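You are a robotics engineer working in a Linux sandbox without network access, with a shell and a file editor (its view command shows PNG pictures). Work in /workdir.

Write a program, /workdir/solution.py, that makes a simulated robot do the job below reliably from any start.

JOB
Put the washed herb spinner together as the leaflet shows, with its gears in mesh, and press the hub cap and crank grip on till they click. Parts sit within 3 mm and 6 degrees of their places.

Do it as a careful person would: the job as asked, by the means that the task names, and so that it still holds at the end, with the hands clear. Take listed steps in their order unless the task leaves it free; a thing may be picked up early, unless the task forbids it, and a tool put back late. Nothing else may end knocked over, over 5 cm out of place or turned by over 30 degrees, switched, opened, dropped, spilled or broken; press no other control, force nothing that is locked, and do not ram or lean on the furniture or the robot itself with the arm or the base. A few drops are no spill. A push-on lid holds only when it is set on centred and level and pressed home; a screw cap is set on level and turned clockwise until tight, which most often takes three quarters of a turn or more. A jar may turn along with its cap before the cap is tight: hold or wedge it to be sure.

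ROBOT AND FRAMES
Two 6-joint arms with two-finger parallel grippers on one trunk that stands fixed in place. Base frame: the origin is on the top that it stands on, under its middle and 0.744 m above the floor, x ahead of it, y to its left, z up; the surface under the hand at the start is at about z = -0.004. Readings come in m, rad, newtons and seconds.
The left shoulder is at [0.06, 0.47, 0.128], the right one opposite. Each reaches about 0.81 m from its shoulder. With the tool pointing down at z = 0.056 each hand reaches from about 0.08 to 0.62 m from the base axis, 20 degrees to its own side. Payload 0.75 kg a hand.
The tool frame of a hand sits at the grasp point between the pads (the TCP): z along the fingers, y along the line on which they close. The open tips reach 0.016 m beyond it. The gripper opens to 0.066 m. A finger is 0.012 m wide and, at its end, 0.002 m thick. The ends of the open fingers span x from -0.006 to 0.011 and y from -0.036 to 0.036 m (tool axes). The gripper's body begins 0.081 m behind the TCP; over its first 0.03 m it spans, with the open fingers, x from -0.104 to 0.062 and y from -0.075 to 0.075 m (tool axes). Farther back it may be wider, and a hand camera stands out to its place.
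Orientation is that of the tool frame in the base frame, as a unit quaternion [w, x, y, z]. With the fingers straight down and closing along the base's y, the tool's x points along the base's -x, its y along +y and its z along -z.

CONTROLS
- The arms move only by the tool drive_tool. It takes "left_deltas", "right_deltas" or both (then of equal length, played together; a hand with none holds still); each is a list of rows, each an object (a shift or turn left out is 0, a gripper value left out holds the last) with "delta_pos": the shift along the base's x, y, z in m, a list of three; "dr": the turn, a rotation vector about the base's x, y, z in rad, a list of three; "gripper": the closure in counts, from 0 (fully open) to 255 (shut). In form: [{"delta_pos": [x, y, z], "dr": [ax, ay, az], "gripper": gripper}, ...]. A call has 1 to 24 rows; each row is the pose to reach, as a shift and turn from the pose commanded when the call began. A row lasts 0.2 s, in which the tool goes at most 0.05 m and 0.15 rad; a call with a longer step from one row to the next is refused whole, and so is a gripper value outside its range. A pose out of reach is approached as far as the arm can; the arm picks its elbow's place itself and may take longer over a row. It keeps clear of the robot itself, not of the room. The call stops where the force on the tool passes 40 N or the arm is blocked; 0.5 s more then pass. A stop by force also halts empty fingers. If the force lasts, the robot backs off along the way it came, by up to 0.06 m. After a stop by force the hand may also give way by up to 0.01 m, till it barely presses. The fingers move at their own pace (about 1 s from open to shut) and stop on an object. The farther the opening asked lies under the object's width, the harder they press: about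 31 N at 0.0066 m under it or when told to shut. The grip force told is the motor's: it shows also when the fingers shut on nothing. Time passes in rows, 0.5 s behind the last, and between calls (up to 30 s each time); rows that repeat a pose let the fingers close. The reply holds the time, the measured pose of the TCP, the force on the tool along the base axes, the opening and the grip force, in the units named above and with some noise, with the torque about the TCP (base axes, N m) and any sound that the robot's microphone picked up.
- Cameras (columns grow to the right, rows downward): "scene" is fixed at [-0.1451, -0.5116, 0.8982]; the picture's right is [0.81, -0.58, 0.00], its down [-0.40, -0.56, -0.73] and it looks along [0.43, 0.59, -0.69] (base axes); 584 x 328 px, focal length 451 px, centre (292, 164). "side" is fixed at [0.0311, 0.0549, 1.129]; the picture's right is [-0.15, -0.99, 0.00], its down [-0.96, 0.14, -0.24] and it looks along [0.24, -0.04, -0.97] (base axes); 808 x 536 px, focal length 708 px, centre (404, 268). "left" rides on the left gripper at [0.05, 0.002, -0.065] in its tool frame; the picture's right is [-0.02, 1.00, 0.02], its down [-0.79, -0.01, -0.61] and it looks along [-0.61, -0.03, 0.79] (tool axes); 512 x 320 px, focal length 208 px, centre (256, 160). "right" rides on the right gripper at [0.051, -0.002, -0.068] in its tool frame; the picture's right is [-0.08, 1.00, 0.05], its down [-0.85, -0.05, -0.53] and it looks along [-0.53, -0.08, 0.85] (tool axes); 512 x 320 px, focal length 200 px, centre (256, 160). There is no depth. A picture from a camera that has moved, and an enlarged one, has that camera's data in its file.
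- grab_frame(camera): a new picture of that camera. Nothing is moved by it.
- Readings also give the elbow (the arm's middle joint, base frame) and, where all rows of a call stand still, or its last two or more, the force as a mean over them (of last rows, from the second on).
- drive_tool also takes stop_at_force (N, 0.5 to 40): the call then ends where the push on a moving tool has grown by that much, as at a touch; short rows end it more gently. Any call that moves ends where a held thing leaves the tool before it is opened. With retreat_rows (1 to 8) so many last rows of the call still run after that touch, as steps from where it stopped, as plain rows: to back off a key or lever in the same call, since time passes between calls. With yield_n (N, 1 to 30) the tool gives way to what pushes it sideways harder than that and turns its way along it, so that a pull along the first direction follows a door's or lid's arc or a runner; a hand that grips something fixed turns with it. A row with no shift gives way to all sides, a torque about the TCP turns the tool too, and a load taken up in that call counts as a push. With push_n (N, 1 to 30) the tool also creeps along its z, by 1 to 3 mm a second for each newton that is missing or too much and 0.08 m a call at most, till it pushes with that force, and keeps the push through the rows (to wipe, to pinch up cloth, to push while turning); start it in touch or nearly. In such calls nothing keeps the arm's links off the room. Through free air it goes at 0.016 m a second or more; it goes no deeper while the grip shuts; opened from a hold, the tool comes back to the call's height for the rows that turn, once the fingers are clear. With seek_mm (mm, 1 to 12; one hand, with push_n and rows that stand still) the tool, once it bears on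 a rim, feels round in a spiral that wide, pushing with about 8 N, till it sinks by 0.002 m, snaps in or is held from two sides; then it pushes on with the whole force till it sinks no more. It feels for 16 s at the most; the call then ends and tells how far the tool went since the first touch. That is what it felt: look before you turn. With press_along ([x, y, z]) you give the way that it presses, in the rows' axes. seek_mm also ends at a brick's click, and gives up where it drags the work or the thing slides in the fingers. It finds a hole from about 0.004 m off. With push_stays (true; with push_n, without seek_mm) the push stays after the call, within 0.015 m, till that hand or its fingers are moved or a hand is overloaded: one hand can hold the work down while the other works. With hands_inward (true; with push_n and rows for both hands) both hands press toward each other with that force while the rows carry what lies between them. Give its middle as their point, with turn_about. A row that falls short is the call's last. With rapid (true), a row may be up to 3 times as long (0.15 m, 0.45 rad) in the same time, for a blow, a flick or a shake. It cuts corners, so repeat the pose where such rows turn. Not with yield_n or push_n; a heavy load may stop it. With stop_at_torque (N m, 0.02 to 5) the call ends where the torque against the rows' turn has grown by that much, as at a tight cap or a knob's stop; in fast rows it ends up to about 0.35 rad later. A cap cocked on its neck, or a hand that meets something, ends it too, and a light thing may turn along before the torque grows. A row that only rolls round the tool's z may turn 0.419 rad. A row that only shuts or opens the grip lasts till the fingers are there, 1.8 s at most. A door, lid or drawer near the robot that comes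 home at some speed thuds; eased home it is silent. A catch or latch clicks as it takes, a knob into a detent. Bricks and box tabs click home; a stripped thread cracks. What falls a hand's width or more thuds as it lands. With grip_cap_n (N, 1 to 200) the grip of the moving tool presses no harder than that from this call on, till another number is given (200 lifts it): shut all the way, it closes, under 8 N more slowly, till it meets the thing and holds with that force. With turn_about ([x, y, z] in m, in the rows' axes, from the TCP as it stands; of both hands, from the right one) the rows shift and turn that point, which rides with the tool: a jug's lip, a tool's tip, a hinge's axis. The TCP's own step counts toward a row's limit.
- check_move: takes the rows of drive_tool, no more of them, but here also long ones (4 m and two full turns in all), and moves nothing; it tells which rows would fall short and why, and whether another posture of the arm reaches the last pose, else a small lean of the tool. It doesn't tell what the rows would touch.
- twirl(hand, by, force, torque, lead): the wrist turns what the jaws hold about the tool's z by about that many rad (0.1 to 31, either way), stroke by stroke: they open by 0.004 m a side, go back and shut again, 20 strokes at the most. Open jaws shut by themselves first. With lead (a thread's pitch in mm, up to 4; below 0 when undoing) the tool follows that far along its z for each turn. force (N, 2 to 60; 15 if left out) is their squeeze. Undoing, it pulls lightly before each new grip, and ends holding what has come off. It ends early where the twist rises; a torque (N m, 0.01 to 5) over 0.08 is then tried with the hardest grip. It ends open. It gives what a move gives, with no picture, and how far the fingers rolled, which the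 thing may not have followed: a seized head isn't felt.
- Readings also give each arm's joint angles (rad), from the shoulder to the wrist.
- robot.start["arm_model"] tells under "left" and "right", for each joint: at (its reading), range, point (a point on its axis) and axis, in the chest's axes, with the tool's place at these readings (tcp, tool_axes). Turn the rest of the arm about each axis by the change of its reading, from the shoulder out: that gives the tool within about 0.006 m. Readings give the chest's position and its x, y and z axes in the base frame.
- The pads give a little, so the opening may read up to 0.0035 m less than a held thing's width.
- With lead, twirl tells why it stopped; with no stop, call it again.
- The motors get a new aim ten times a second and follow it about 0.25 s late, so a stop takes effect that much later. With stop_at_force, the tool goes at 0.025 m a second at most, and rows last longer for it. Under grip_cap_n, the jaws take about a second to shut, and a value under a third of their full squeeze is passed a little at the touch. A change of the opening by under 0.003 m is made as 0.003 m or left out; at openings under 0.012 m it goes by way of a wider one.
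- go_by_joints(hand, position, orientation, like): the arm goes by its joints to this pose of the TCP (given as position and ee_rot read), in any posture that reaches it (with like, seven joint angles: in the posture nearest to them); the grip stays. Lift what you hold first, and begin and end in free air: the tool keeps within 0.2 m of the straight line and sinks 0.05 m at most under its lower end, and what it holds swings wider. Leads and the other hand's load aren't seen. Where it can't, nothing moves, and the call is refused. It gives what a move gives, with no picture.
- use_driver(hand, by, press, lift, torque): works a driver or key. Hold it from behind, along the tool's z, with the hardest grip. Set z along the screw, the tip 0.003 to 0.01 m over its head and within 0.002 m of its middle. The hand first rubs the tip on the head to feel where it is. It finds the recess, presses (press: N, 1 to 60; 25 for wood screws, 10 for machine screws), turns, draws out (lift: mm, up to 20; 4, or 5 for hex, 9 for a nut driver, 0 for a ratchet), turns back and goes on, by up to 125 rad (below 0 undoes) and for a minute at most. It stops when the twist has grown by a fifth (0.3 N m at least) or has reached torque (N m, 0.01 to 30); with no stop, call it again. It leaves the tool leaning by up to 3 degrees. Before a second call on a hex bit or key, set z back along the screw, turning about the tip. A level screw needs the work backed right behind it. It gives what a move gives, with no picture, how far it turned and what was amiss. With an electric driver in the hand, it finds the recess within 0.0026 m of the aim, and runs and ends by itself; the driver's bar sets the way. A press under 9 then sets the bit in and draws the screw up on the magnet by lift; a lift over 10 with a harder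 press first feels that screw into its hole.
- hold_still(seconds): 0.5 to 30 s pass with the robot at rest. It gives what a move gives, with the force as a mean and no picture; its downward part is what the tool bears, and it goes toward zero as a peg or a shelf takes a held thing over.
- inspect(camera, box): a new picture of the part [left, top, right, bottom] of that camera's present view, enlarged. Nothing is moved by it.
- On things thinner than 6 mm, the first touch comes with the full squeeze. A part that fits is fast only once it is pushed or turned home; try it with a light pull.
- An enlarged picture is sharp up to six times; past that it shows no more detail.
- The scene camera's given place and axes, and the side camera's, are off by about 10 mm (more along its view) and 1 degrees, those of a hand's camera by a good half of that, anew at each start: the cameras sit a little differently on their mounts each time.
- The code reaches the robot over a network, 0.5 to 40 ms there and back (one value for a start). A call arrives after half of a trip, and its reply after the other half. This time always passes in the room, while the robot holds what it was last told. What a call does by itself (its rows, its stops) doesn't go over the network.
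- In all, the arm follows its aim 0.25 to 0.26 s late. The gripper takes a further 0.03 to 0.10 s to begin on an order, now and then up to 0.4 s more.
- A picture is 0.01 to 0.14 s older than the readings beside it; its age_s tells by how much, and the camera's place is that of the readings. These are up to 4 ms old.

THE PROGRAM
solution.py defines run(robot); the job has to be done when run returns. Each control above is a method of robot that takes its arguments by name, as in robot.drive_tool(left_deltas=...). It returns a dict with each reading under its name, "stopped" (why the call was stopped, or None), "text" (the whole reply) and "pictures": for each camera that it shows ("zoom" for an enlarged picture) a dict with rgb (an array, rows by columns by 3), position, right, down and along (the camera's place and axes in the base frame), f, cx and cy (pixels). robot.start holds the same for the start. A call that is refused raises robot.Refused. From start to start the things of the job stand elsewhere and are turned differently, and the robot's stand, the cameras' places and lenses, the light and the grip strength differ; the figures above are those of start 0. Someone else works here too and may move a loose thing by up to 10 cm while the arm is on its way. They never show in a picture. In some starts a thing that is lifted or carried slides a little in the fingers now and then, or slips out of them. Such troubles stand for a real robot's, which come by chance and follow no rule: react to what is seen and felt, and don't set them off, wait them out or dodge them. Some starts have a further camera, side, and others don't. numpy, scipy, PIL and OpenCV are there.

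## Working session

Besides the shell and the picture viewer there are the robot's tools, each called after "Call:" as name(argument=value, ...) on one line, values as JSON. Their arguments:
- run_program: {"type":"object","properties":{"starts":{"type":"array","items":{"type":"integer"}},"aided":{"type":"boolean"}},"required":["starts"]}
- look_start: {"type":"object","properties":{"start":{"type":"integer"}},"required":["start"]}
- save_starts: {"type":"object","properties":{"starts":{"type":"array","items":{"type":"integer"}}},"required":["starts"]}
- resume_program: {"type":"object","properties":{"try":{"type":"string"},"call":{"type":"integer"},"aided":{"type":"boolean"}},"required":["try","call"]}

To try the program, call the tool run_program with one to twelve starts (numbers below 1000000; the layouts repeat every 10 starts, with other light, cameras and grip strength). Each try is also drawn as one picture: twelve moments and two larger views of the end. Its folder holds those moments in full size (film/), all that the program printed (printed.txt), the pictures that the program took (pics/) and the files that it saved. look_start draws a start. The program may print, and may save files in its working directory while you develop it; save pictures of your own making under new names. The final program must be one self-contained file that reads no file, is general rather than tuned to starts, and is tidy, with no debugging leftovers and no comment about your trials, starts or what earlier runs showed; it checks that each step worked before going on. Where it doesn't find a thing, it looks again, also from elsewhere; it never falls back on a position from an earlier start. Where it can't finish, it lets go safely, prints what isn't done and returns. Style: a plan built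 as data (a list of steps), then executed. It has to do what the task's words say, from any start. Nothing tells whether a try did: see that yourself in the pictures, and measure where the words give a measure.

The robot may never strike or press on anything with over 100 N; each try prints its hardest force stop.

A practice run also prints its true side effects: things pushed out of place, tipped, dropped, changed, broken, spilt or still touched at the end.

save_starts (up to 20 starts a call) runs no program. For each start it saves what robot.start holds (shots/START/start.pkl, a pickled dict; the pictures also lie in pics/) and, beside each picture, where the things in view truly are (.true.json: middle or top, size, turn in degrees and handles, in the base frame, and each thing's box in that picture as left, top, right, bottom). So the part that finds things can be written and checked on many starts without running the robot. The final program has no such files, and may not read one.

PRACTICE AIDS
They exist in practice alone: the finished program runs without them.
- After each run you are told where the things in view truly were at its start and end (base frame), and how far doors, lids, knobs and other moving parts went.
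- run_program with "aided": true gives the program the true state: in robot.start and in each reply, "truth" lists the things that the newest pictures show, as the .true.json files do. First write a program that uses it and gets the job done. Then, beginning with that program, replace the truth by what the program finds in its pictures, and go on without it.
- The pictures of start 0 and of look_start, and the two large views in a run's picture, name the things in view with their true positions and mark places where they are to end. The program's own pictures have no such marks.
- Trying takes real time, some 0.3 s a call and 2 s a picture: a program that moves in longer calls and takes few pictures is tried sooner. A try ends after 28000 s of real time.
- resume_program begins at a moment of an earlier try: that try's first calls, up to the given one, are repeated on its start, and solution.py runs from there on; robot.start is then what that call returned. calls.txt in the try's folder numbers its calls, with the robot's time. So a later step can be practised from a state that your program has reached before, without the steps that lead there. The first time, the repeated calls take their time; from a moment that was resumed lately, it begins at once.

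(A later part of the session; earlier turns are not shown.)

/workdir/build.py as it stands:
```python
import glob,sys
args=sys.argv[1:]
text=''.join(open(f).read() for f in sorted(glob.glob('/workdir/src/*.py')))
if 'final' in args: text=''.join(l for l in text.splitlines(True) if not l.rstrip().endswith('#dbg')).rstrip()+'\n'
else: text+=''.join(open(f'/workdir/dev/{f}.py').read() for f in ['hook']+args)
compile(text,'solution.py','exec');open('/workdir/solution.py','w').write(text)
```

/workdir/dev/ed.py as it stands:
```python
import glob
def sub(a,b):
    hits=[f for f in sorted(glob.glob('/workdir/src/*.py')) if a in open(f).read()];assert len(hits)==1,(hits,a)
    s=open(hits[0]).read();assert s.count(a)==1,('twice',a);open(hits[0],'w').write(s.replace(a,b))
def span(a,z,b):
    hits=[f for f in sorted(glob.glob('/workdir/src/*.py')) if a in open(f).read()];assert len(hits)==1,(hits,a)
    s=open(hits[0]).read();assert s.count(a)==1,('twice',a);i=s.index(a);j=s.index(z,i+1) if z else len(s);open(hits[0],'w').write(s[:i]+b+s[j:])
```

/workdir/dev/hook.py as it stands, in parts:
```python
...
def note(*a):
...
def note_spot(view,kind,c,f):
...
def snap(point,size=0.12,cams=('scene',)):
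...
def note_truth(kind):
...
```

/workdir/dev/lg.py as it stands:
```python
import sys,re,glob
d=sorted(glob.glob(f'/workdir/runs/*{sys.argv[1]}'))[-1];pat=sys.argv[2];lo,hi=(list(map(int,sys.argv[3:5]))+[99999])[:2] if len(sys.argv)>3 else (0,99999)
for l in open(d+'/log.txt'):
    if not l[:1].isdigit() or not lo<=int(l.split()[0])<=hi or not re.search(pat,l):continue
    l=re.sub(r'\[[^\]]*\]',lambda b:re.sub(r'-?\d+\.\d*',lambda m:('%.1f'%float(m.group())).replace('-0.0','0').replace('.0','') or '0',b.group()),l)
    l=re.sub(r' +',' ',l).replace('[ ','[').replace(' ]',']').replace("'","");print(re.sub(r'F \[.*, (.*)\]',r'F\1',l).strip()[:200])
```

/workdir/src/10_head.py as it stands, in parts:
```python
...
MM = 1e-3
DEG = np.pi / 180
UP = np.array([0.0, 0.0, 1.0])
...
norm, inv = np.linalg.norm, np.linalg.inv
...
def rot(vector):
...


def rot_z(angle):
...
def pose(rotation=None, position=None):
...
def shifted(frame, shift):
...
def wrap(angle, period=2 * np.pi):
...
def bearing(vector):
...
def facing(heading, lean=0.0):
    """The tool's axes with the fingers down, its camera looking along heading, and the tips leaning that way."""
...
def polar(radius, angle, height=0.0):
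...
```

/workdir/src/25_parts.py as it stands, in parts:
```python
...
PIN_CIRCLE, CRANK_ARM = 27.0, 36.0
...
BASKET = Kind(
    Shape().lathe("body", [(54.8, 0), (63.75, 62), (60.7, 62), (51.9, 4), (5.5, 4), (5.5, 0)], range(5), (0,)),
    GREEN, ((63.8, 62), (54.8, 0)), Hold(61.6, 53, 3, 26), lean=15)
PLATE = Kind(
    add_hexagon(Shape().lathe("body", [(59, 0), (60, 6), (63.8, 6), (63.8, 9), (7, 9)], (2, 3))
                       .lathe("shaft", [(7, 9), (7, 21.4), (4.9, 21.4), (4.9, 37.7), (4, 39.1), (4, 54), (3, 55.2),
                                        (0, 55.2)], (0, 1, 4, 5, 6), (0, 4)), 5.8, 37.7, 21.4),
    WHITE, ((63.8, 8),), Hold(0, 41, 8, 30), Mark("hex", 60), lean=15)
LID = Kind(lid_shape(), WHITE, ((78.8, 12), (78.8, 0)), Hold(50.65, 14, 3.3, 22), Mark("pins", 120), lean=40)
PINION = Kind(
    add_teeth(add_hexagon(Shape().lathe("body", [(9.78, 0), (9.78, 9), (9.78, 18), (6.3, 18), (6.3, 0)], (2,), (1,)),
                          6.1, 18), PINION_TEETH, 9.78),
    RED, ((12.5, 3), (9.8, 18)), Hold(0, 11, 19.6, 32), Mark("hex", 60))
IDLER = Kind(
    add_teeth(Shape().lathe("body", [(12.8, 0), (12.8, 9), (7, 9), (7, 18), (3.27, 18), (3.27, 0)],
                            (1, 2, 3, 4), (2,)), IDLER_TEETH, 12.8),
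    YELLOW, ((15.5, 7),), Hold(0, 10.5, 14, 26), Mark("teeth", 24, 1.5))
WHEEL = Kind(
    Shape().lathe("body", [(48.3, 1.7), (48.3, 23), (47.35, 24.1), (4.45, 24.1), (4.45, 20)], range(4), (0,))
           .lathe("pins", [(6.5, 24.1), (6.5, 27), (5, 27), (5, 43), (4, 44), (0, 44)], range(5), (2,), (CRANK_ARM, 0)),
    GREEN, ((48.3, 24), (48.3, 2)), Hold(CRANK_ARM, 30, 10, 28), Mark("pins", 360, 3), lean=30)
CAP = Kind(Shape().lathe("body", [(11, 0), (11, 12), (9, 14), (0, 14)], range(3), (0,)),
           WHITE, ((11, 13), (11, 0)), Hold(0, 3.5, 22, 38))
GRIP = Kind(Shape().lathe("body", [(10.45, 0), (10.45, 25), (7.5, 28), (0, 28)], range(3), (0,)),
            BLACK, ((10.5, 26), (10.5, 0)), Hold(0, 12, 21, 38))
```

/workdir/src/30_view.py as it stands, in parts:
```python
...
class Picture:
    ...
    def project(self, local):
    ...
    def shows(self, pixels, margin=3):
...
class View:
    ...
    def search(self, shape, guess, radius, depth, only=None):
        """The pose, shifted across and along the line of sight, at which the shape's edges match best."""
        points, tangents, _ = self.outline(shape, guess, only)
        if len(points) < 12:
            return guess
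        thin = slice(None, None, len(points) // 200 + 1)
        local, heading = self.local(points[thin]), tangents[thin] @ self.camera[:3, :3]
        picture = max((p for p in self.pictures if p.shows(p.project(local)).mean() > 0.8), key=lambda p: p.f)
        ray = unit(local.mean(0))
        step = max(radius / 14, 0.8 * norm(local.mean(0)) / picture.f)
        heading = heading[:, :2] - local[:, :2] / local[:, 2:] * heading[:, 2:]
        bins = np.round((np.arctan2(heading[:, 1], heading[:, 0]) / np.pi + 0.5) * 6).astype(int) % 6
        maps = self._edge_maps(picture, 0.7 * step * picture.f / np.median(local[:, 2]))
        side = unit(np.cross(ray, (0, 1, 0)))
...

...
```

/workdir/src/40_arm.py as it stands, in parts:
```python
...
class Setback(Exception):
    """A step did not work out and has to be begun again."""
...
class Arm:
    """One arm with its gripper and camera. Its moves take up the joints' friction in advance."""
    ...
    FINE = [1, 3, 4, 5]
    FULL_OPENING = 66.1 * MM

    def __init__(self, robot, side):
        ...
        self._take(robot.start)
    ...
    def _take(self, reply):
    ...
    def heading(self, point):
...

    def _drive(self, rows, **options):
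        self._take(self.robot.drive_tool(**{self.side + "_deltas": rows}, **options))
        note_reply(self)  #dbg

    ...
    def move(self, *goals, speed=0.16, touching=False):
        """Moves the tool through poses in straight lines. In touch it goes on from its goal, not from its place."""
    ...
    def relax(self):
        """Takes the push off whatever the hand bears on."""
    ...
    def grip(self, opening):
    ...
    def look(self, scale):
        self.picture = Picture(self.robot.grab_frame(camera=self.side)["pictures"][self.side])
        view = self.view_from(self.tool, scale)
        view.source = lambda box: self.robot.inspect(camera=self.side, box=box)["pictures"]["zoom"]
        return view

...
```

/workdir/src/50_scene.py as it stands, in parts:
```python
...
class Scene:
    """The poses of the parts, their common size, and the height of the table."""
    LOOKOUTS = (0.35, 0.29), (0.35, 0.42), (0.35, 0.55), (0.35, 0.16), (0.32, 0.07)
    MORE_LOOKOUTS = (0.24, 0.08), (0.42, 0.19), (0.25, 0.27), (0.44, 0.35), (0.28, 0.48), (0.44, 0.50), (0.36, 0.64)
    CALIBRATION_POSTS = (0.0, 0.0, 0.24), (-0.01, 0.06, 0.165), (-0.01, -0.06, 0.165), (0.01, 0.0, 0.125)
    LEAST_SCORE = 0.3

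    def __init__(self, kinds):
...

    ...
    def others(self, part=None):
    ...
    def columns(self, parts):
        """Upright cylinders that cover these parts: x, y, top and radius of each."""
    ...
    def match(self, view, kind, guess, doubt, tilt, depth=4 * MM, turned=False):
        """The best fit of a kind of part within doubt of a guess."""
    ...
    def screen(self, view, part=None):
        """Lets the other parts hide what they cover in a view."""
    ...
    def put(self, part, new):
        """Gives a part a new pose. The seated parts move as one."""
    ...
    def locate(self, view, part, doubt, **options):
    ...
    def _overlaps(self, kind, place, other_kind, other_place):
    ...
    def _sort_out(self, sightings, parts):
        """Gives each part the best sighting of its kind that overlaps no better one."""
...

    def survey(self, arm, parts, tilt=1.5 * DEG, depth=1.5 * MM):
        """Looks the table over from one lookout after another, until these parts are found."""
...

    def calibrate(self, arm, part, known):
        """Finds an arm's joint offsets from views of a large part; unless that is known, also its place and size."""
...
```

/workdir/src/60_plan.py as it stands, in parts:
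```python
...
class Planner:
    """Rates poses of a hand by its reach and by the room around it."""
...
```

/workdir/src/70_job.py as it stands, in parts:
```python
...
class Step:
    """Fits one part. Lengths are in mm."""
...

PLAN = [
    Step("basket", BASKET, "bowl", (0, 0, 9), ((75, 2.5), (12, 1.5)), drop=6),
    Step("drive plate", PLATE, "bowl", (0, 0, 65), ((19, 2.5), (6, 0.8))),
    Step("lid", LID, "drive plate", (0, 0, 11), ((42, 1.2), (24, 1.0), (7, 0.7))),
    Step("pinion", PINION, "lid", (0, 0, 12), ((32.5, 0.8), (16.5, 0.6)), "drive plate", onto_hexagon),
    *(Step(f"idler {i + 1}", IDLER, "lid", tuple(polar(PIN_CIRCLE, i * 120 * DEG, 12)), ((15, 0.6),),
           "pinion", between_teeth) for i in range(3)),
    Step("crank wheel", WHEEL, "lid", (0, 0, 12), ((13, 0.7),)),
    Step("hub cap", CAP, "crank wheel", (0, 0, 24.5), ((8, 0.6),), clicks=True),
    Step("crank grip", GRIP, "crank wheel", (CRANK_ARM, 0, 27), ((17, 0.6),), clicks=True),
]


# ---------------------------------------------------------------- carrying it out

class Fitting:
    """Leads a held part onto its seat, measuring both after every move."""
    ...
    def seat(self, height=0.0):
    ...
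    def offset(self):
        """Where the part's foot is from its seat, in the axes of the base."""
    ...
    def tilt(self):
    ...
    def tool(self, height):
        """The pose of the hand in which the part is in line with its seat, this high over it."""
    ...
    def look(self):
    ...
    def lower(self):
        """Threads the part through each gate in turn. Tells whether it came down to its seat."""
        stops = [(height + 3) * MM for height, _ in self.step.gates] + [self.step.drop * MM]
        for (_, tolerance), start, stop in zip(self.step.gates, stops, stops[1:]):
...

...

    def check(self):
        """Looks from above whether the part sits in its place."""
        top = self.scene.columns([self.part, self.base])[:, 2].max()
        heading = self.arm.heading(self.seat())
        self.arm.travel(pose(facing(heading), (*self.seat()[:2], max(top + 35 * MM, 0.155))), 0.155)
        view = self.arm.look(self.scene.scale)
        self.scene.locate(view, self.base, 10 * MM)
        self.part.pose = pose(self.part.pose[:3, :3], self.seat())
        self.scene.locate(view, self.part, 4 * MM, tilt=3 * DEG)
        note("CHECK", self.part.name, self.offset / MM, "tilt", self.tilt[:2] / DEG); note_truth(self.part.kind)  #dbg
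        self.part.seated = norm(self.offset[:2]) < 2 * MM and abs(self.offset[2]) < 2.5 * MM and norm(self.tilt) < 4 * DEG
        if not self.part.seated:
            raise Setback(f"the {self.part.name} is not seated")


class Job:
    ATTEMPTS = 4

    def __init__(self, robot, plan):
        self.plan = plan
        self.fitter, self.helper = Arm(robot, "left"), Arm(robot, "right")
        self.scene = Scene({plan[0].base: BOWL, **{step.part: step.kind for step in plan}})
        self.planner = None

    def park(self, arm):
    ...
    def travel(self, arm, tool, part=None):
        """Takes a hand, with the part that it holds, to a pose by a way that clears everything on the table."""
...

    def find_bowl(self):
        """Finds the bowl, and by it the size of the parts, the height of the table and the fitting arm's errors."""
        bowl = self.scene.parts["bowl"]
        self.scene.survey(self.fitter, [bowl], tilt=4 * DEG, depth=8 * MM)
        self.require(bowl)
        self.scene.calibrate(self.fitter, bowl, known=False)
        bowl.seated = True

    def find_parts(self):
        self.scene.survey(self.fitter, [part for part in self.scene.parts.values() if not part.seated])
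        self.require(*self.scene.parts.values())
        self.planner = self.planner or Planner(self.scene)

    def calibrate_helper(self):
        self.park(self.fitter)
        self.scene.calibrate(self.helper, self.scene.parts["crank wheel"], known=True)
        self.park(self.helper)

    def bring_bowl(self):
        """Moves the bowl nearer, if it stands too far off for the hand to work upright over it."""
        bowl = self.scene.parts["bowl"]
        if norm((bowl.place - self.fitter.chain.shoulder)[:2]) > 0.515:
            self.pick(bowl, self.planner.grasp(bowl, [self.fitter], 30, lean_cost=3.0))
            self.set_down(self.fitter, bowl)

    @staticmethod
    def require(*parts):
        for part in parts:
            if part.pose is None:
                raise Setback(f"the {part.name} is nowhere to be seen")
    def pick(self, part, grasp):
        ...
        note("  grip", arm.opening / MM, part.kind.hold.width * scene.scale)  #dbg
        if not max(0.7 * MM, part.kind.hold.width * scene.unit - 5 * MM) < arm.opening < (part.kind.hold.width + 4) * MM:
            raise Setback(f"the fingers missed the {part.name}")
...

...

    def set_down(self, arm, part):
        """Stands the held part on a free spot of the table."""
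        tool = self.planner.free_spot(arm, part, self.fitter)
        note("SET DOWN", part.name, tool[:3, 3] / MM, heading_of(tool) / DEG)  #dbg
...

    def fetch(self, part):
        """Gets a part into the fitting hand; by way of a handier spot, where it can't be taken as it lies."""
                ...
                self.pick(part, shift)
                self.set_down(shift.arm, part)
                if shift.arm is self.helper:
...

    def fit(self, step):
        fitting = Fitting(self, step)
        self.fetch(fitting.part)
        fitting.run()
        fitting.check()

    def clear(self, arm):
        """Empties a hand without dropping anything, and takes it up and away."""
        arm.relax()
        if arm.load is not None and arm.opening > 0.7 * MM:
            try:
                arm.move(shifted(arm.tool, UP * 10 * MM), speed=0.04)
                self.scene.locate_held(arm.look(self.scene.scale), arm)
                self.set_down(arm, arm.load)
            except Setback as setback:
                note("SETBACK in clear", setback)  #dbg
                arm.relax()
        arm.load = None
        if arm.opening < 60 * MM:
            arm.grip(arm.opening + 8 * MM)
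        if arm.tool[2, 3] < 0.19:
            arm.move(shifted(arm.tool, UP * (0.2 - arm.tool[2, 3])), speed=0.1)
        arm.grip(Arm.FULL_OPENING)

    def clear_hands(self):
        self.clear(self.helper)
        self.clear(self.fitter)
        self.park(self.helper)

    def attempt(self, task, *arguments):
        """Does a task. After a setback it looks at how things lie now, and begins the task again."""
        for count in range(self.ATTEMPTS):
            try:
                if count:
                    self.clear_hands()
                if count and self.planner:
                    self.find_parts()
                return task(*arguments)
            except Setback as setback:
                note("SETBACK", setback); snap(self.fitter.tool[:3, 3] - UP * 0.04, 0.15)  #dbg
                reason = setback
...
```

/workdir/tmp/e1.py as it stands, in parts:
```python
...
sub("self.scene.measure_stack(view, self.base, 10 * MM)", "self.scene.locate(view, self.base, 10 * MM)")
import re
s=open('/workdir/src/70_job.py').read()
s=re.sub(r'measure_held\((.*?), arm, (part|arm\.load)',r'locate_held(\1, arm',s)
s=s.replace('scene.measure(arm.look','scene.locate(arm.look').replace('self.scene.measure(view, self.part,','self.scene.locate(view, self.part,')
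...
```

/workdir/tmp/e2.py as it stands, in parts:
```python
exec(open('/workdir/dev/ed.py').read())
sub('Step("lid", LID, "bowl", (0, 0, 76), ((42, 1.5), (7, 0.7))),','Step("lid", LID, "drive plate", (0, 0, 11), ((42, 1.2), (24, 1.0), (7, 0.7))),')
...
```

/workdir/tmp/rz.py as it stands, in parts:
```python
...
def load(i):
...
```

Call:
run_program(starts=[30,32,38], aided=true)

```text
start 30: the program ran to its end; ended at 396 s after 594 calls; force stops 0; side effects: none; picture: runs/017_start30/film.png
truly, at the start (base frame, m): spinner bowl middle [0.38, 0.183, 0.036], turned -63.0 degrees; spinner basket middle [0.268, 0.36, 0.026], turned -121.0 degrees; drive plate middle [0.453, 0.37, 0.023], turned -97.0 degrees; spinner lid middle [0.459, -0.045, 0.009], turned -102.0 degrees; pinion gear middle [0.518, 0.448, 0.005], turned -72.0 degrees; idler gear middle [0.269, -0.138, 0.005], turned -94.0 degrees; idler gear middle [0.26, 0.169, 0.005], turned -111.0 degrees; idler gear middle [0.256, 0.121, 0.005], turned -63.0 degrees; crank wheel middle [0.322, -0.016, 0.017], turned -99.0 degrees; hub cap middle [0.225, 0.013, 0.003], turned 87.0 degrees; crank grip middle [0.173, 0.218, 0.009], turned 78.0 degrees; sediment cartridge middle [0.452, -0.395, 0.042], turned -106.0 degrees; resin cartridge middle [0.34, -0.371, 0.042], turned -116.0 degrees; filter base middle [0.369, -0.571, 0.019], turned -107.0 degrees; filter housing middle [0.486, -0.293, 0.056], turned 103.0 degrees; seal ring middle [0.226, -0.458, 0.012], turned -92.0 degrees
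truly, at the end (base frame, m): spinner bowl middle [0.379, 0.181, 0.036], turned -62.0 degrees; spinner basket middle [0.379, 0.181, 0.035], turned -117.0 degrees; drive plate middle [0.379, 0.181, 0.086], turned -128.0 degrees; spinner lid middle [0.379, 0.181, 0.081], turned -89.0 degrees; pinion gear middle [0.518, 0.448, 0.005], turned -72.0 degrees; idler gear middle [0.269, -0.138, 0.005], turned -94.0 degrees; idler gear middle [0.26, 0.169, 0.005], turned -111.0 degrees; idler gear middle [0.256, 0.121, 0.005], turned -63.0 degrees; crank wheel middle [0.322, -0.016, 0.017], turned -99.0 degrees; hub cap middle [0.225, 0.013, 0.003], turned 87.0 degrees; crank grip middle [0.173, 0.218, 0.009], turned 78.0 degrees; resin cartridge middle [0.34, -0.371, 0.042], turned -116.0 degrees; carbon cartridge middle [0.209, -0.366, 0.042], turned -140.0 degrees; purple lolly stick middle [0.29, 0.614, 0.044], turned -92.0 degrees; seal ring middle [0.226, -0.458, 0.012], turned -92.0 degrees; orange lolly stick middle [0.365, 0.612, 0.044], turned -92.0 degrees
Not fitted: lid, pinion, idler 1, idler 2, idler 3, crank wheel, hub cap, crank grip - the lid is nowhere to be seen

start 32: the program ran to its end; ended at 599 s after 850 calls; force stops 0; side effects: none; picture: runs/017_start32/film.png
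truly, at the start (base frame, m): spinner bowl middle [0.449, 0.158, 0.039], turned -63.0 degrees; spinner basket middle [0.477, 0.379, 0.029], turned -102.0 degrees; drive plate middle [0.315, 0.378, 0.026], turned -80.0 degrees; spinner lid middle [0.483, -0.02, 0.012], turned -83.0 degrees; pinion gear middle [0.245, 0.234, 0.008], turned -87.0 degrees; idler gear middle [0.307, 0.491, 0.008], turned -116.0 degrees; idler gear middle [0.318, 0.15, 0.008], turned -108.0 degrees; idler gear middle [0.304, 0.071, 0.008], turned -82.0 degrees; crank wheel middle [0.289, -0.04, 0.02], turned -61.0 degrees; hub cap middle [0.424, -0.161, 0.006], turned 73.0 degrees; crank grip middle [0.294, -0.113, 0.013], turned 60.0 degrees; sediment cartridge middle [0.451, -0.36, 0.045], turned -60.0 degrees; filter base middle [0.398, -0.554, 0.023], turned -81.0 degrees; carbon cartridge middle [0.294, -0.372, 0.045], turned -99.0 degrees; resin cartridge middle [0.352, -0.33, 0.045], turned -121.0 degrees; seal ring middle [0.227, -0.542, 0.015], turned -71.0 degrees
truly, at the end (base frame, m): spinner bowl middle [0.439, 0.181, 0.039], turned -76.0 degrees; spinner basket middle [0.439, 0.181, 0.038], turned -119.0 degrees; drive plate middle [0.439, 0.182, 0.089], turned -94.0 degrees; spinner lid middle [0.439, 0.181, 0.084], turned -78.0 degrees; pinion gear middle [0.439, 0.182, 0.092], turned -34.0 degrees; idler gear middle [0.458, 0.199, 0.092], turned -137.0 degrees; idler gear middle [0.444, 0.155, 0.092], turned -161.0 degrees; idler gear middle [0.414, 0.189, 0.092], turned -66.0 degrees; crank wheel middle [0.438, 0.182, 0.104], turned 72.0 degrees; hub cap middle [0.439, 0.182, 0.113], turned -92.0 degrees; crank grip middle [0.449, 0.215, 0.122], turned 104.0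 degrees; carbon cartridge middle [0.294, -0.372, 0.045], turned -99.0 degrees; purple lolly stick middle [0.254, 0.627, 0.047], turned -82.0 degrees; seal ring middle [0.196, -0.455, 0.015], turned -71.0 degrees; seal ring middle [0.227, -0.542, 0.015], turned -71.0 degrees; resin cartridge middle [0.352, -0.33, 0.045], turned -121.0 degrees

start 38: the program ran to its end; ended at 596 s after 852 calls; force stops 0; side effects: none; picture: runs/017_start38/film.png
truly, at the start (base frame, m): spinner bowl middle [0.396, 0.136, 0.038], turned -78.0 degrees; spinner basket middle [0.299, 0.34, 0.028], turned -100.0 degrees; drive plate middle [0.486, 0.364, 0.024], turned -76.0 degrees; spinner lid middle [0.449, -0.062, 0.01], turned -78.0 degrees; pinion gear middle [0.254, 0.116, 0.005], turned -113.0 degrees; idler gear middle [0.196, 0.15, 0.005], turned -93.0 degrees; idler gear middle [0.266, 0.163, 0.005], turned -96.0 degrees; idler gear middle [0.373, 0.448, 0.005], turned -74.0 degrees; crank wheel middle [0.266, -0.055, 0.018], turned -93.0 degrees; hub cap middle [0.282, -0.143, 0.003], turned 83.0 degrees; crank grip middle [0.309, -0.205, 0.01], turned 56.0 degrees; filter housing middle [0.356, -0.247, 0.058], turned 40.0 degrees; filter housing middle [0.26, -0.287, 0.058], turned 116.0 degrees; filter housing middle [0.451, -0.306, 0.058], turned 102.0 degrees; resin cartridge middle [0.359, -0.371, 0.042], turned -108.0 degrees; carbon cartridge middle [0.265, -0.386, 0.042], turned -111.0 degrees
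truly, at the end (base frame, m): spinner bowl middle [0.396, 0.137, 0.038], turned -78.0 degrees; spinner basket middle [0.396, 0.137, 0.037], turned -121.0 degrees; drive plate middle [0.396, 0.137, 0.09], turned -107.0 degrees; spinner lid middle [0.396, 0.137, 0.085], turned -59.0 degrees; pinion gear middle [0.396, 0.137, 0.093], turned -176.0 degrees; idler gear middle [0.41, 0.114, 0.093], turned -58.0 degrees; idler gear middle [0.409, 0.161, 0.093], turned -106.0 degrees; idler gear middle [0.369, 0.136, 0.093], turned -83.0 degrees; crank wheel middle [0.396, 0.138, 0.106], turned -135.0 degrees; hub cap middle [0.396, 0.137, 0.116], turned 113.0 degrees; crank grip middle [0.37, 0.112, 0.125], turned -106.0 degrees; purple lolly stick middle [0.275, 0.602, 0.044], turned -89.0 degrees; carbon cartridge middle [0.265, -0.386, 0.042], turned -111.0 degrees; orange lolly stick middle [0.35, 0.604, 0.044], turned -89.0 degrees; resin cartridge middle [0.359, -0.371, 0.042], turned -108.0 degrees; seal ring middle [0.201, -0.5, 0.013], turned -104.0 degrees
```

```bash
cd /workdir; for s in 30 32 38; do echo == $s; python dev/lg.py 017_start$s 'CHECK|CALIB|SETB|WRIG|PICK|SET D|TEXT|ALL' | cut -c1-130; done
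```

```text
== 30
20 CALIB left [0.2 -0.1 0.4 -0.4 -0.6 4.7] 96.87 [381.5 183.4 -2.7] 0.83
79 CALIB right [0.2 0.3 -0.2 -0.8 0.1 -4] 96.79 [323 -17.8 -3.2] 7.3 [0 -1 -1 -3 -7 0 0 0 -1 1 0 0 0 1 2 -1 1 1 2 1]
80 PICK basket left -45.0 0.0 -1 0.01 [268.9 362 -5.2]
166 CHECK basket [0.5 0.3 0.3] tilt [0 0.1]
166 PICK drive plate left -15.0 0.0 1 0.0 [453.5 372.1 -3.8]
246 CHECK drive plate [0.7 -1 0.4] tilt [0.1 0.2]
246 PICK lid left -45.0 30.0 1 1.59 [460.6 -44.5 -0.6]
338 CHECK lid [-0.3 -0.2 -2.5] tilt [0.1 0]
338 SETBACK the lid is not seated
422 SETBACK the lid is nowhere to be seen
503 SETBACK the lid is nowhere to be seen
587 SETBACK the lid is nowhere to be seen
== 32
24 CALIB left [0.7 -1.9 3.8 -1.9 -3.3 6.5] 82.79 [451.6 177.7 30.5] 50.46
24 SETBACK the views of the bowl do not agree
56 CALIB left [0.2 -0.3 0.4 -0.4 -1.6 0.1] 97.25 [503.2 193.7 0.1] 0.87
110 CALIB right [-0.2 0.6 -0.7 -0.1 1.3 -0.5] 97.25 [289.3 -40.9 -2.1] 5.13 [0 0 0 -5 -5 0 0 0 1 2 -1 0 0 1 1 0 0 0 2 1]
111 PICK bowl left -45.0 0.0 -1 0.02 [503.2 193.7 0.1]
126 SET DOWN bowl [380.9 140 80.6] -60.0
137 PICK basket left 0.0 0.0 1 0.02 [481.8 377.3 1.3]
209 CHECK basket [-0.1 -0.7 0.2] tilt [0.1 0]
209 PICK drive plate left -15.0 0.0 1 0.02 [319.9 377.2 0.7]
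271 CHECK drive plate [0.5 0.1 0.3] tilt [0.3 0.4]
271 PICK lid left -60.0 30.0 -1 1.61 [485.2 -21.1 -0.5]
355 CHECK lid [0.3 -0.6 -2.3] tilt [-0.1 0.1]
355 PICK pinion left -45.0 0.0 1 0.03 [249.8 233.1 -0.2]
420 CHECK pinion [0.3 0.5 0.1] tilt [0.2 0.1]
420 PICK idler 1 left 0.0 0.0 1 1.85 [312 489.8 0]
478 CHECK idler 1 [-0.3 0 0] tilt [0.1 0.1]
478 PICK idler 2 left -60.0 0.0 1 0.01 [307.5 69.8 -0.7]
530 CHECK idler 2 [-0.1 0.3 -0.1] tilt [0 0.1]
530 PICK idler 3 left 15.0 0.0 1 4.89 [321.7 148.9 -0.4]
593 CHECK idler 3 [1.1 -0.7 0] tilt [0.2 0.2]
593 PICK crank wheel left -75.0 15.0 1 1.82 [289.3 -40.9 -2.1]
644 CHECK crank wheel [-0.4 0 -1] tilt [0.1 -0.1]
645 PICK hub cap right -90.0 15.0 1 2.07 [426.5 -162.2 -0.8]
664 SET DOWN hub cap [239.8 38.8 20.5] 75.03
679 PICK hub cap left -60.0 0.0 1 0.03 [239.4 42.2 -1.1]
736 TEXT None heard: snap
744 CHECK hub cap [-0.2 -0.1 0.8] tilt [0 0.2]
744 PICK crank grip left -75.0 30.0 1 0.56 [297.1 -113.9 -2.1]
766 SET DOWN crank grip [178.9 24.5 28.7] -74.73
779 PICK crank grip left -75.0 0.0 1 0.0 [179.8 16.8 -2]
833 TEXT None heard: snap
841 CHECK crank grip [-0.1 -0.2 0.2] tilt [0 0.3]
841 ALL DONE
== 38
20 CALIB left [0.1 0.7 -0.8 -0.4 3.4 2.5] 102.7 [384.7 131.3 -6.1] 1.58
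71 CALIB right [-0.5 -1.3 1.7 2.7 -1.1 -4.1] 102.4 [261.9 -55.1 -5.1] 2.67 [0 1 0 -2 0 2 0 -2 0 3 -1 1 0 1 0 1 0 2 1 1]
72 PICK basket left -15.0 0.0 1 0.0 [292.3 337.8 -3.9]
133 CHECK basket [-0.6 0.2 0.2] tilt [0.1 0.1]
133 PICK drive plate left -15.0 0.0 1 0.0 [481.4 362.1 -1.6]
193 CHECK drive plate [0.6 -0.1 0.2] tilt [0.1 0.2]
193 PICK lid left -75.0 30.0 -1 1.65 [439.1 -69.7 -3.1]
271 CHECK lid [0.4 -0.3 -2.4] tilt [-0.1 -0.1]
271 PICK pinion left 0.0 0.0 1 3.65 [245.8 110.5 -4.2]
350 CHECK pinion [0.1 0.5 -0.1] tilt [0.1 0]
350 PICK idler 1 left -15.0 0.0 1 3.55 [257.8 157.6 -4.3]
402 CHECK idler 1 [-0.2 -0.4 0.1] tilt [0.1 0.1]
402 PICK idler 2 left 0.0 0.0 1 1.73 [367.7 448.9 -3.9]
458 CHECK idler 2 [-0.3 0.2 0] tilt [0.1 0]
458 PICK idler 3 left -75.0 0.0 1 0.03 [184.9 144.2 -6.6]
498 WRIGGLE
550 CHECK idler 3 [0.6 -0.3 -0.3] tilt [-0.2 0]
550 PICK crank wheel left -60.0 15.0 1 1.56 [261.9 -55.1 -5.1]
595 WRIGGLE
642 CHECK crank wheel [-0.1 -0.9 -0.8] tilt [-0.1 -0.1]
642 PICK hub cap left -75.0 30.0 1 0.59 [268.9 -150.8 -5.5]
664 SET DOWN hub cap [178.3 26.3 12.5] -75.23
675 PICK hub cap left -75.0 0.0 1 0.0 [182.4 14.8 -1.8]
727 TEXT None heard: snap
735 CHECK hub cap [0 0.3 0.9] tilt [0 0]
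736 PICK crank grip right -90.0 15.0 1 2.01 [296 -213.7 -6.8]
764 SET DOWN crank grip [199.8 19.9 22] 75.29
777 PICK crank grip left -75.0 0.0 1 0.01 [202.8 20.3 -2.9]
835 TEXT None heard: snap
843 CHECK crank grip [0 -0.2 0.2] tilt [0.1 0.3]
843 ALL DONE
```

View /workdir/runs/017_start38/film.png

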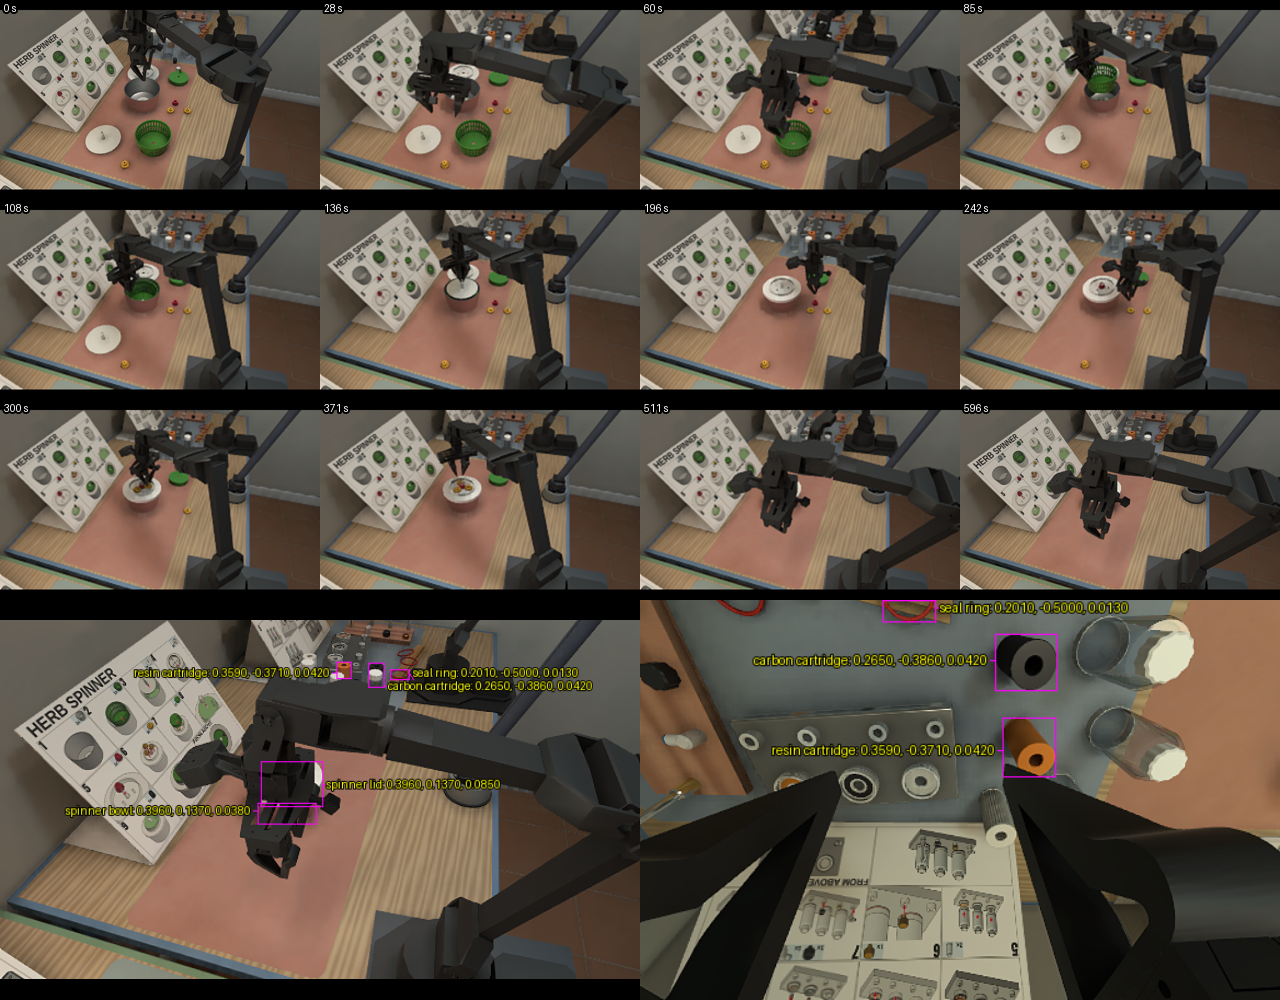

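```bash
cd /workdir && python dev/lg.py 017_start38 'ERR|WRIG|PEEK|trim|move' 482 545 | cut -c1-110 | sed 's/ W \[.*//' ; echo; python dev/lg.py 017_start38 'ERR|WRIG|PEEK' 570 640; python dev/lg.py 017_start38 'bear|ERR' 715 735;  python dev/lg.py 017_start32 'bear|ERR' 720 740; python dev/lg.py 017_start32 'bear|ERR' 820 840
```

```text
483 move left [-14.3 -54.5 -8.9 0.6 -0.2 -6.7] miss [0.4 -0.9 -0.9 0.1 0.1 0.4]
485 ERR idler 3 [-0.2 -2.2 33.3] tilt [-0.1 0.1] turn -0.28 up -0.88
486 move left [-1.7 1.3 -10.3 -0.1 0.1 -0.3] miss [-0.1 0.6 -0.8 0.1 -0.2 -0.1]
488 ERR idler 3 [0.2 0.6 21.4] tilt [0 0.1] turn 0.15 up -0.81
489 trim [0.3 -0.4 -3.4] 0.15 miss [-0.7 0.8 -0.7]
491 ERR idler 3 [0.5 1 18.1] tilt [-0.2 -0.3] turn 0.08 up -0.66
492 trim [0.4 -0.6 0] 0.08 miss [-0.1 -0.3 0.6]
494 ERR idler 3 [0.1 0.5 18] tilt [-0.2 -0.3] turn -0.06 up 0.58
495 trim [0 0 -7] 0.0 miss [0.8 -0.2 6.5]
497 ERR idler 3 [0.3 0.3 17.5] tilt [-1.7 -1.4] turn -0.15 up 6.53
498 WRIGGLE
500 move left [-0.9 2 0 0 0 4.5] miss [-0.4 -0.4 1 -0.2 -0.4 -0.3]
502 ERR idler 3 [-0.2 0.6 11.7] tilt [-4.1 -3.6] turn 0.16 up 0.96
503 trim [0 0 -7] 0.0 miss [-0.1 0.1 0.7]
505 ERR idler 3 [-0.4 0.7 5.7] tilt [-4.5 -4.1] turn 0.1 up 0.67
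506 move left [0 0 -5.7 0 0 0] miss [0.4 -0.4 4.2 -0.2 -0.2 0]
508 ERR idler 3 [0 0.4 3.9] tilt [-3.5 -3.3] turn -0.92 up 4.22
509 move left [0.4 -0.4 4.2 -0.2 -0.2 0] miss [0.7 -0.7 3.5 -0.2 -0.2 0]
510 move left [0 0 -15.3 0 0 0] miss [0.8 1.7 -5.2 0.3 0.7 0.2]
513 PEEK [53.6 10.6 33.2]
515 move left [-18.5 -51.2 -0.1 -0.8 -0.9 -2.5] miss [-0.7 -0.8 1 -0.1 -0.4 0.1]
517 ERR idler 3 [-1.2 -0.8 34] tilt [0.2 0.5] turn 0.21 up 1.04
518 move left [0.2 1.4 -11 0.2 0.5 0.2] miss [-1.4 -1.6 1.4 -0.1 -0.1 -0.3]
520 ERR idler 3 [-1.6 0.5 24.2] tilt [0.1 0.3] turn 0.38 up 1.35
521 move left [1.4 1.1 -2.5 0.1 0.3 0.4] miss [0.7 0.3 -0.5 0 -0.1 0]
523 ERR idler 3 [0.4 -0.5 21.4] tilt [-0.1 0.1] turn 0.01 up -0.52
524 trim [-0.4 -0.1 -3.4] 0.01 miss [-1 0.3 -1.6]
526 ERR idler 3 [-0.1 1.2 16.3] tilt [-0.4 -0.7] turn 0.07 up -1.59
527 trim [0.7 -0.3 1.7] 0.07 miss [-0.6 0.2 -0.7]
529 ERR idler 3 [-0.2 1.2 16.8] tilt [-0.4 -0.7] turn 0.01 up -0.71
530 trim [0.8 -0.3 1.3] 0.01 miss [1.3 -0.7 2.6]
532 ERR idler 3 [-0.1 -1.5 20.7] tilt [0.1 0.2] turn -0.63 up 2.62
533 trim [-1.2 0.9 -2.7] -0.63 miss [-0.9 -0.3 -0.7]
535 ERR idler 3 [-0.6 0.6 18.3] tilt [-0.2 -0.5] turn 0.37 up -0.67
536 trim [0 0 -7] 0.0 miss [0 0.5 -1.4]
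538 ERR idler 3 [0 0.4 9.9] tilt [-0.8 -1.1] turn 0.45 up -1.44
539 move left [0 0 -7 0 0 0] miss [0.4 0.7 0.2 0.3 0 0]
541 ERR idler 3 [0.2 -0.1 4] tilt [-0.8 -1.1] turn 0.12 up 0.24
542 trim [0 0 -4] 0.0 miss [0.6 0.5 0.8]
544 ERR idler 3 [0.1 0 0.4] tilt [-1 -1.5] turn 0.27 up 0.79
545 move left [0.6 0.5 0.8 0.2 -0.1 0] miss [0.3 0.3 1.2 0.1 0 0]

573 PEEK [33.6 -58.3 35.5]
576 ERR crank wheel [1.2 -1 31] tilt [-0.3 -0.1] turn 0.0 up -0.07
579 ERR crank wheel [-0.5 1.5 21.6] tilt [-0.1 -0.1] turn 0.0 up 0.68
582 ERR crank wheel [-1.4 -0.9 19.9] tilt [0.5 0] turn 0.0 up 0.3
585 ERR crank wheel [1.3 0.3 14.9] tilt [-0.6 -0.2] turn 0.0 up -1.25
588 ERR crank wheel [0.2 -0.6 15.1] tilt [-0.2 -0.1] turn 0.0 up 0.17
591 ERR crank wheel [-0.3 -0.3 9.1] tilt [-0.7 -0.8] turn 0.0 up 1.04
594 ERR crank wheel [0.2 -0.3 8.7] tilt [-3.6 -0.5] turn 0.0 up 6.04
595 WRIGGLE
598 ERR crank wheel [1.7 -0.1 4.6] tilt [-5.1 0.7] turn 0.0 up 0.79
602 ERR crank wheel [1.3 -0.3 3.4] tilt [-5.1 0.6] turn 0.0 up 3.4
606 ERR crank wheel [0.8 0.1 2.4] tilt [-3.8 1.1] turn 0.0 up 6.18
611 PEEK [60.7 -34.7 35.5]
614 ERR crank wheel [0 -0.1 32] tilt [-0.3 -0.2] turn 0.0 up 1.02
617 ERR crank wheel [-0.8 -0.5 21.2] tilt [0.3 -0.3] turn 0.0 up 0.47
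620 ERR crank wheel [0.8 0.6 18.1] tilt [-0.2 0] turn 0.0 up -1.67
623 ERR crank wheel [0.4 0.5 14.9] tilt [-0.3 -0.3] turn 0.0 up -1.09
626 ERR crank wheel [0.3 0.1 9.8] tilt [-0.4 -0.5] turn 0.0 up 1.93
629 ERR crank wheel [0.1 0.3 1.5] tilt [-1 -0.9] turn 0.0 up 0.62
632 ERR crank wheel [0.1 0.3 1.5] tilt [-0.9 -0.9] turn 0.0 up 3.12
635 ERR crank wheel [-0.1 -1.3 1.4] tilt [-0.5 -0.4] turn 0.0 up 5.4
717 ERR hub cap [-0.3 -0.1 4.6] tilt [-0.8 -0.8] turn 0.0 up 0.43
721 ERR hub cap [-0.4 0.2 2] tilt [-0.7 -0.7] turn 0.0 up 2.44
725 ERR hub cap [-0.4 0.2 2] tilt [-0.7 -0.7] turn 0.0 up 4.95
726 bear 4 miss [0.4 -1 9.5] F10.4
727 bear 4 miss [1.1 -1.8 12.9] F13
728 bear -8 miss [-0.3 0.3 4.1] F-1
721 ERR hub cap [0.4 0.7 3.9] tilt [-0.7 -1.1] turn 0.0 up -0.81
725 ERR hub cap [0.3 -0.1 2.1] tilt [-0.8 -1] turn 0.0 up 1.71
729 ERR hub cap [0.1 -0.7 2] tilt [-0.6 -0.9] turn 0.0 up 3.74
733 ERR hub cap [0 -0.7 1.9] tilt [-0.9 -1.1] turn 0.0 up 6.03
734 bear 4 miss [1.6 -0.8 11.4] F15.7
735 bear 4 miss [2.5 -1.5 16.5] F13.8
736 bear 4 miss [3.2 -2 19.5] F18.2
737 bear -12 miss [-0.2 -0.1 5] F-2.8
822 ERR crank grip [0.3 -0.2 2] tilt [-0.5 -0.7] turn 0.0 up 2.17
826 ERR crank grip [0.3 -0.2 1.4] tilt [-0.5 -0.7] turn 0.0 up 3.74
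830 ERR crank grip [0.3 -0.4 1.3] tilt [-0.5 -0.7] turn 0.0 up 6.24
831 bear 4 miss [1.1 -0.6 11.1] F8.4
832 bear 4 miss [2.5 -1.5 15.9] F15.6
833 bear 4 miss [2.8 -1.9 19.2] F16.9
834 bear -12 miss [-0.5 -0.2 5.7] F-3.4
```

```bash
cd /workdir && cat > tmp/e3.py <<'EOF'
exec(open('/workdir/dev/ed.py').read())
span('PLAN = [','# ---------------------------------------------------------------- carrying','''PLAN = [
    Step("basket", BASKET, "bowl", (0, 0, 9.2), ((75, 2.5), (12, 1.5)), drop=6),
    Step("drive plate", PLATE, "bowl", (0, 0, 65.3), ((19, 2.5), (6, 0.8))),
    Step("lid", LID, "drive plate", (0, 0, 8.6), ((44, 1.2), (26, 1.0), (9, 0.7))),
    Step("pinion", PINION, "lid", (0, 0, 12), ((34.5, 0.8), (18, 0.6)), "drive plate", onto_hexagon),
    *(Step(f"idler {i + 1}", IDLER, "lid", tuple(polar(PIN_CIRCLE, i * 120 * DEG, 12)), ((18, 0.6),),
           "pinion", between_teeth) for i in range(3)),
    Step("crank wheel", WHEEL, "lid", (0, 0, 11.1), ((14, 0.7),)),
    Step("hub cap", CAP, "crank wheel", (0, 0, 25.3), ((9, 0.6),), clicks=True),
    Step("crank grip", GRIP, "crank wheel", (CRANK_ARM, 0, 27.2), ((17, 0.6),), clicks=True),
]


''')
sub("stops = [(height + 3) * MM for","stops = [(height + 2.5) * self.scene.unit for")
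sub("picture = max((p for p in self.pictures if p.shows(p.project(local)).mean() > 0.8), key=lambda p: p.f)",
    "picture = max(self.pictures, key=lambda p: (p.shows(p.project(local)).mean() > 0.8, p.f))")
span('    def survey(self, arm, parts','    def calibrate(self, arm, part, known)','''    def survey(self, arm, parts, floor, tilt=1.5 * DEG, depth=1.5 * MM):
        """Seeks parts that stand at this height, from one lookout after another. Gives the poses of those found."""
        known = [part for part in self.others() if part not in parts and not (part.seated and parts[0].seated)]
        sightings, chosen = [], {}
        for lookout in self.LOOKOUTS:
            if sum(fit.score > self.SURE_SCORE for fit in chosen.values()) == len(parts):
                break
            arm.travel(pose(facing(-np.pi / 2), (*lookout, 0.25)), 0.2)
            arm.calibrate()
            view = arm.look(self.scale)
            for other in known:
                view.screen(other.kind.shape, other.pose)
            for kind in sorted({part.kind for part in parts}, key=lambda kind: -kind.radius):
                for clarity, place in view.spots(kind, floor):
                    taken = [(part.kind, fit.pose[:3, 3]) for part, fit in chosen.items() if fit.score > self.SURE_SCORE]
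                    taken += [(part.kind, part.place) for part in known if part.seated]
                    if (clarity < 0.6 or norm((place - view.camera[:3, 3])[:2]) > (0.3 if lookout[1] > 0.1 else 0.45)
                            or any(self._overlaps(kind, place, *other) for other in taken)):
                        continue
                    view.pictures = view.pictures[:1]
                    fit = self.match(view, kind, pose(None, place), 10 * MM, tilt, depth, turned=True)
                    note_spot(view, kind, clarity, fit)  #dbg
                    if fit.score > self.LEAST_SCORE:
                        sightings.append((kind, fit))
                        chosen = self._sort_out(sightings, parts)
        return {part: pose(rot_z(bearing(fit.pose[:3, 0])), fit.pose[:3, 3]) for part, fit in chosen.items()}

''')
span('    LOOKOUTS = ','    CALIBRATION_POSTS','''    LOOKOUTS = ((0.35, 0.29), (0.35, 0.42), (0.35, 0.55), (0.35, 0.16), (0.32, 0.07), (0.24, 0.08),
                (0.42, 0.19), (0.25, 0.27), (0.44, 0.35), (0.28, 0.48), (0.44, 0.50), (0.36, 0.64))
''')
sub("    LEAST_SCORE = 0.3\n","    LEAST_SCORE, SURE_SCORE = 0.3, 0.45\n")
span('    def check(self):','class Job:','''    def check(self):
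        """Looks from above where on the stack the part is, and whether that is its seat."""
        scene, part = self.scene, self.part
        top = scene.columns(scene.others())[:, 2].max()
        post = (*self.seat()[:2], max(top + 35 * MM, 0.155 if part.pose is not None else 0.2))
        self.arm.travel(pose(facing(self.arm.heading(self.seat())), post), post[2])
        view = self.arm.look(scene.scale)
        scene.locate(view, self.base, 10 * MM)
        if part.pose is None:
            spots = [place for _, place in view.spots(part.kind, self.seat(8 * MM)[2]) if norm(place - self.seat()) < 0.1]
            fits = [scene.match(view, part.kind, pose(None, place), 15 * MM, 8 * DEG, 8 * MM, turned=True)
                    for place in [self.seat(), *spots]]
            part.pose = max(fits, key=lambda fit: fit.score).pose
        else:
            part.pose = pose(rot(self.tilt) @ part.pose[:3, :3], self.seat())
        scene.locate(view, part, 4 * MM, tilt=3 * DEG)
        note("CHECK", self.part.name, self.offset / MM, "tilt", self.tilt[:2] / DEG); note_truth(self.part.kind)  #dbg
        part.seated = (norm(self.offset[:2]) < 2.2 * MM and abs(self.offset[2]) < 1.8 * MM
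                       and norm(self.tilt) < (1.5 if part.kind.large else 4) * DEG)


''')
span('    def find_bowl(self):','    def calibrate_helper','''    def find_bowl(self):
        """Finds the bowl, and by it the size of the parts, the height of the table and the fitting arm's errors."""
        bowl = self.scene.parts["bowl"]
        bowl.pose = self.scene.survey(self.fitter, [bowl], self.scene.table, tilt=4 * DEG, depth=8 * MM).get(bowl)
        self.require(bowl)
        self.scene.calibrate(self.fitter, bowl, known=False)
        bowl.seated = True

    def find_parts(self):
        loose = [part for part in self.scene.parts.values() if not part.seated and part is not self.fitter.load]
        found = self.scene.survey(self.fitter, loose, self.scene.table)
        for part in loose:
            part.pose = found.get(part)

    def find_all(self):
        self.find_parts()
        self.require(*self.scene.parts.values())
        self.planner = Planner(self.scene)

    def find_stack(self):
        """Finds the seated parts again, by the widest of them."""
        widest = max((part for part in self.scene.others() if part.seated), key=lambda part: part.kind.radius)
        found = self.scene.survey(self.fitter, [widest], widest.place[2]).get(widest)
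        if found is None:
            raise Setback(f"the {widest.name} is nowhere to be seen")
        turn = wrap(bearing(found[:3, 0]) - widest.yaw, widest.kind.mark.period * DEG) if widest.kind.mark else 0.0
        self.scene.put(widest, pose(rot_z(widest.yaw + turn), found[:3, 3]))

''')
span('    def fit(self, step):',None,'''    def fit(self, step):
        fitting = Fitting(self, step)
        if fitting.part.pose is None:
            fitting.check()
        if not fitting.part.seated:
            self.fetch(fitting.part)
            fitting.run()
            fitting.check()
        if not fitting.part.seated:
            raise Setback(f"the {step.part} is not seated")

    def withdraw(self, arm):
        """Takes a hand straight up from the work. It keeps what it has taken, and lets go of anything else."""
        arm.relax()
        if arm.load is not None and arm.opening < Arm.EMPTY:
            arm.load.pose, arm.load = None, None
        if arm.load is None:
            arm.grip(arm.opening + 8 * MM)
        if arm.tool[2, 3] < 0.19:
            arm.move(shifted(arm.tool, UP * (0.2 - arm.tool[2, 3])), speed=0.08)
        if arm.load is None:
            arm.grip(Arm.FULL_OPENING)

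    def clear_hands(self):
        self.withdraw(self.helper)
        self.withdraw(self.fitter)
        if self.helper.load is not None:
            self.set_down(self.helper)
        self.park(self.helper)

    def take_stock(self):
        """Looks how things lie now, and leaves both hands empty."""
        self.clear_hands()
        if self.planner is not None:
            self.find_stack()
            self.find_parts()
        if self.fitter.load is not None:
            self.set_down(self.fitter)

    def attempt(self, task, *arguments):
        """Does a task. After a setback it takes stock and begins the task again."""
        for count in range(self.ATTEMPTS):
            try:
                if count:
                    self.take_stock()
                return task(*arguments)
            except Setback as setback:
                note("SETBACK", setback); snap(self.fitter.tool[:3, 3] - UP * 0.04, 0.15)  #dbg
                reason = setback
        raise reason

    def finish(self):
        """Sets down what the hands still hold, and takes them clear of the work."""
        for arm in (self.helper, self.fitter):
            for action in (self.withdraw, self.set_down, self.withdraw, self.park):
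                with suppress(Setback):
                    action(arm)

    def run(self):
        try:
            for task in (self.clear_hands, self.find_bowl, self.find_all, self.calibrate_helper, self.bring_bowl):
                self.attempt(task)
            for step in self.plan:
                self.attempt(self.fit, step)
            note("ALL DONE")  #dbg
        except Setback as setback:
            print("Not fitted:", ", ".join(s.part for s in self.plan if not self.scene.parts[s.part].seated), "-", setback)
        self.finish()


def run(robot):
    Job(robot, PLAN).run()
''')
sub('''    def set_down(self, arm, part):
        """Stands the held part on a free spot of the table."""
''','''    def set_down(self, arm):
        """Stands the held part, if there is one, on a free spot of the table."""
        part = arm.load
        if part is None:
            return
''')
sub("self.set_down(self.fitter, bowl)","self.set_down(self.fitter)")
sub("self.set_down(shift.arm, part)","self.set_down(shift.arm)")
sub("import re\n","import re\nfrom contextlib import suppress\n")
sub("    FULL_OPENING = 66.1 * MM\n","    EMPTY, FULL_OPENING = 0.7 * MM, 66.1 * MM\n")
sub("if not max(0.7 * MM, part","if not max(Arm.EMPTY, part")
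sub('''        self._take(self.robot.drive_tool(**{self.side + "_deltas": rows}, **options))
''','''        self._take(self._call(self.robot.drive_tool, **{self.side + "_deltas": rows}, **options))
''')
sub('''    def _drive(self, rows''','''    def _call(self, control, **arguments):
        try:
            return control(**arguments)
        except self.robot.Refused as refusal:
            raise Setback(f"the robot refused a call ({refusal})") from refusal

    def _drive(self, rows''')
sub("Picture(self.robot.grab_frame(camera=self.side)[","Picture(self._call(self.robot.grab_frame, camera=self.side)[")
sub("self.robot.inspect(camera=self.side, box=box)[","self._call(self.robot.inspect, camera=self.side, box=box)[")
EOF
python tmp/e3.py && python build.py && cat > dev/sm.py <<'EOF'
import sys,glob,re
for d in sorted(glob.glob(f'/workdir/runs/{sys.argv[1]}_*')):
    L=open(d+'/log.txt').read().split('\n');ev=[];cur=''
    for l in L:
        w=l.split()
        if len(w)<2 or not w[0].isdigit():continue
        if w[1]=='PICK':cur=' '.join(w[2:w.index('left' if 'left' in w else 'right')])
        if w[1]=='WRIGGLE':ev.append(f'{w[0]} W:{cur}')
        if w[1] in('SETBACK','NOTE'):ev.append(w[0]+' '+' '.join(w[2:])[:70])
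        if w[1]=='TEXT' and 'snap' not in l:ev.append(w[0]+' T:'+' '.join(w[2:])[:60])
        if w[1]=='PICK' and w[2]=='bowl':ev.append(w[0]+' movebowl')
    print(d.split('_')[-1],'DONE' if any('ALL DONE' in l for l in L) else 'FAIL',[l for l in L if l[:1].isdigit()][-1].split()[0],'|',' | '.join(ev[:14]))
EOF
```

```text
(no output)
```

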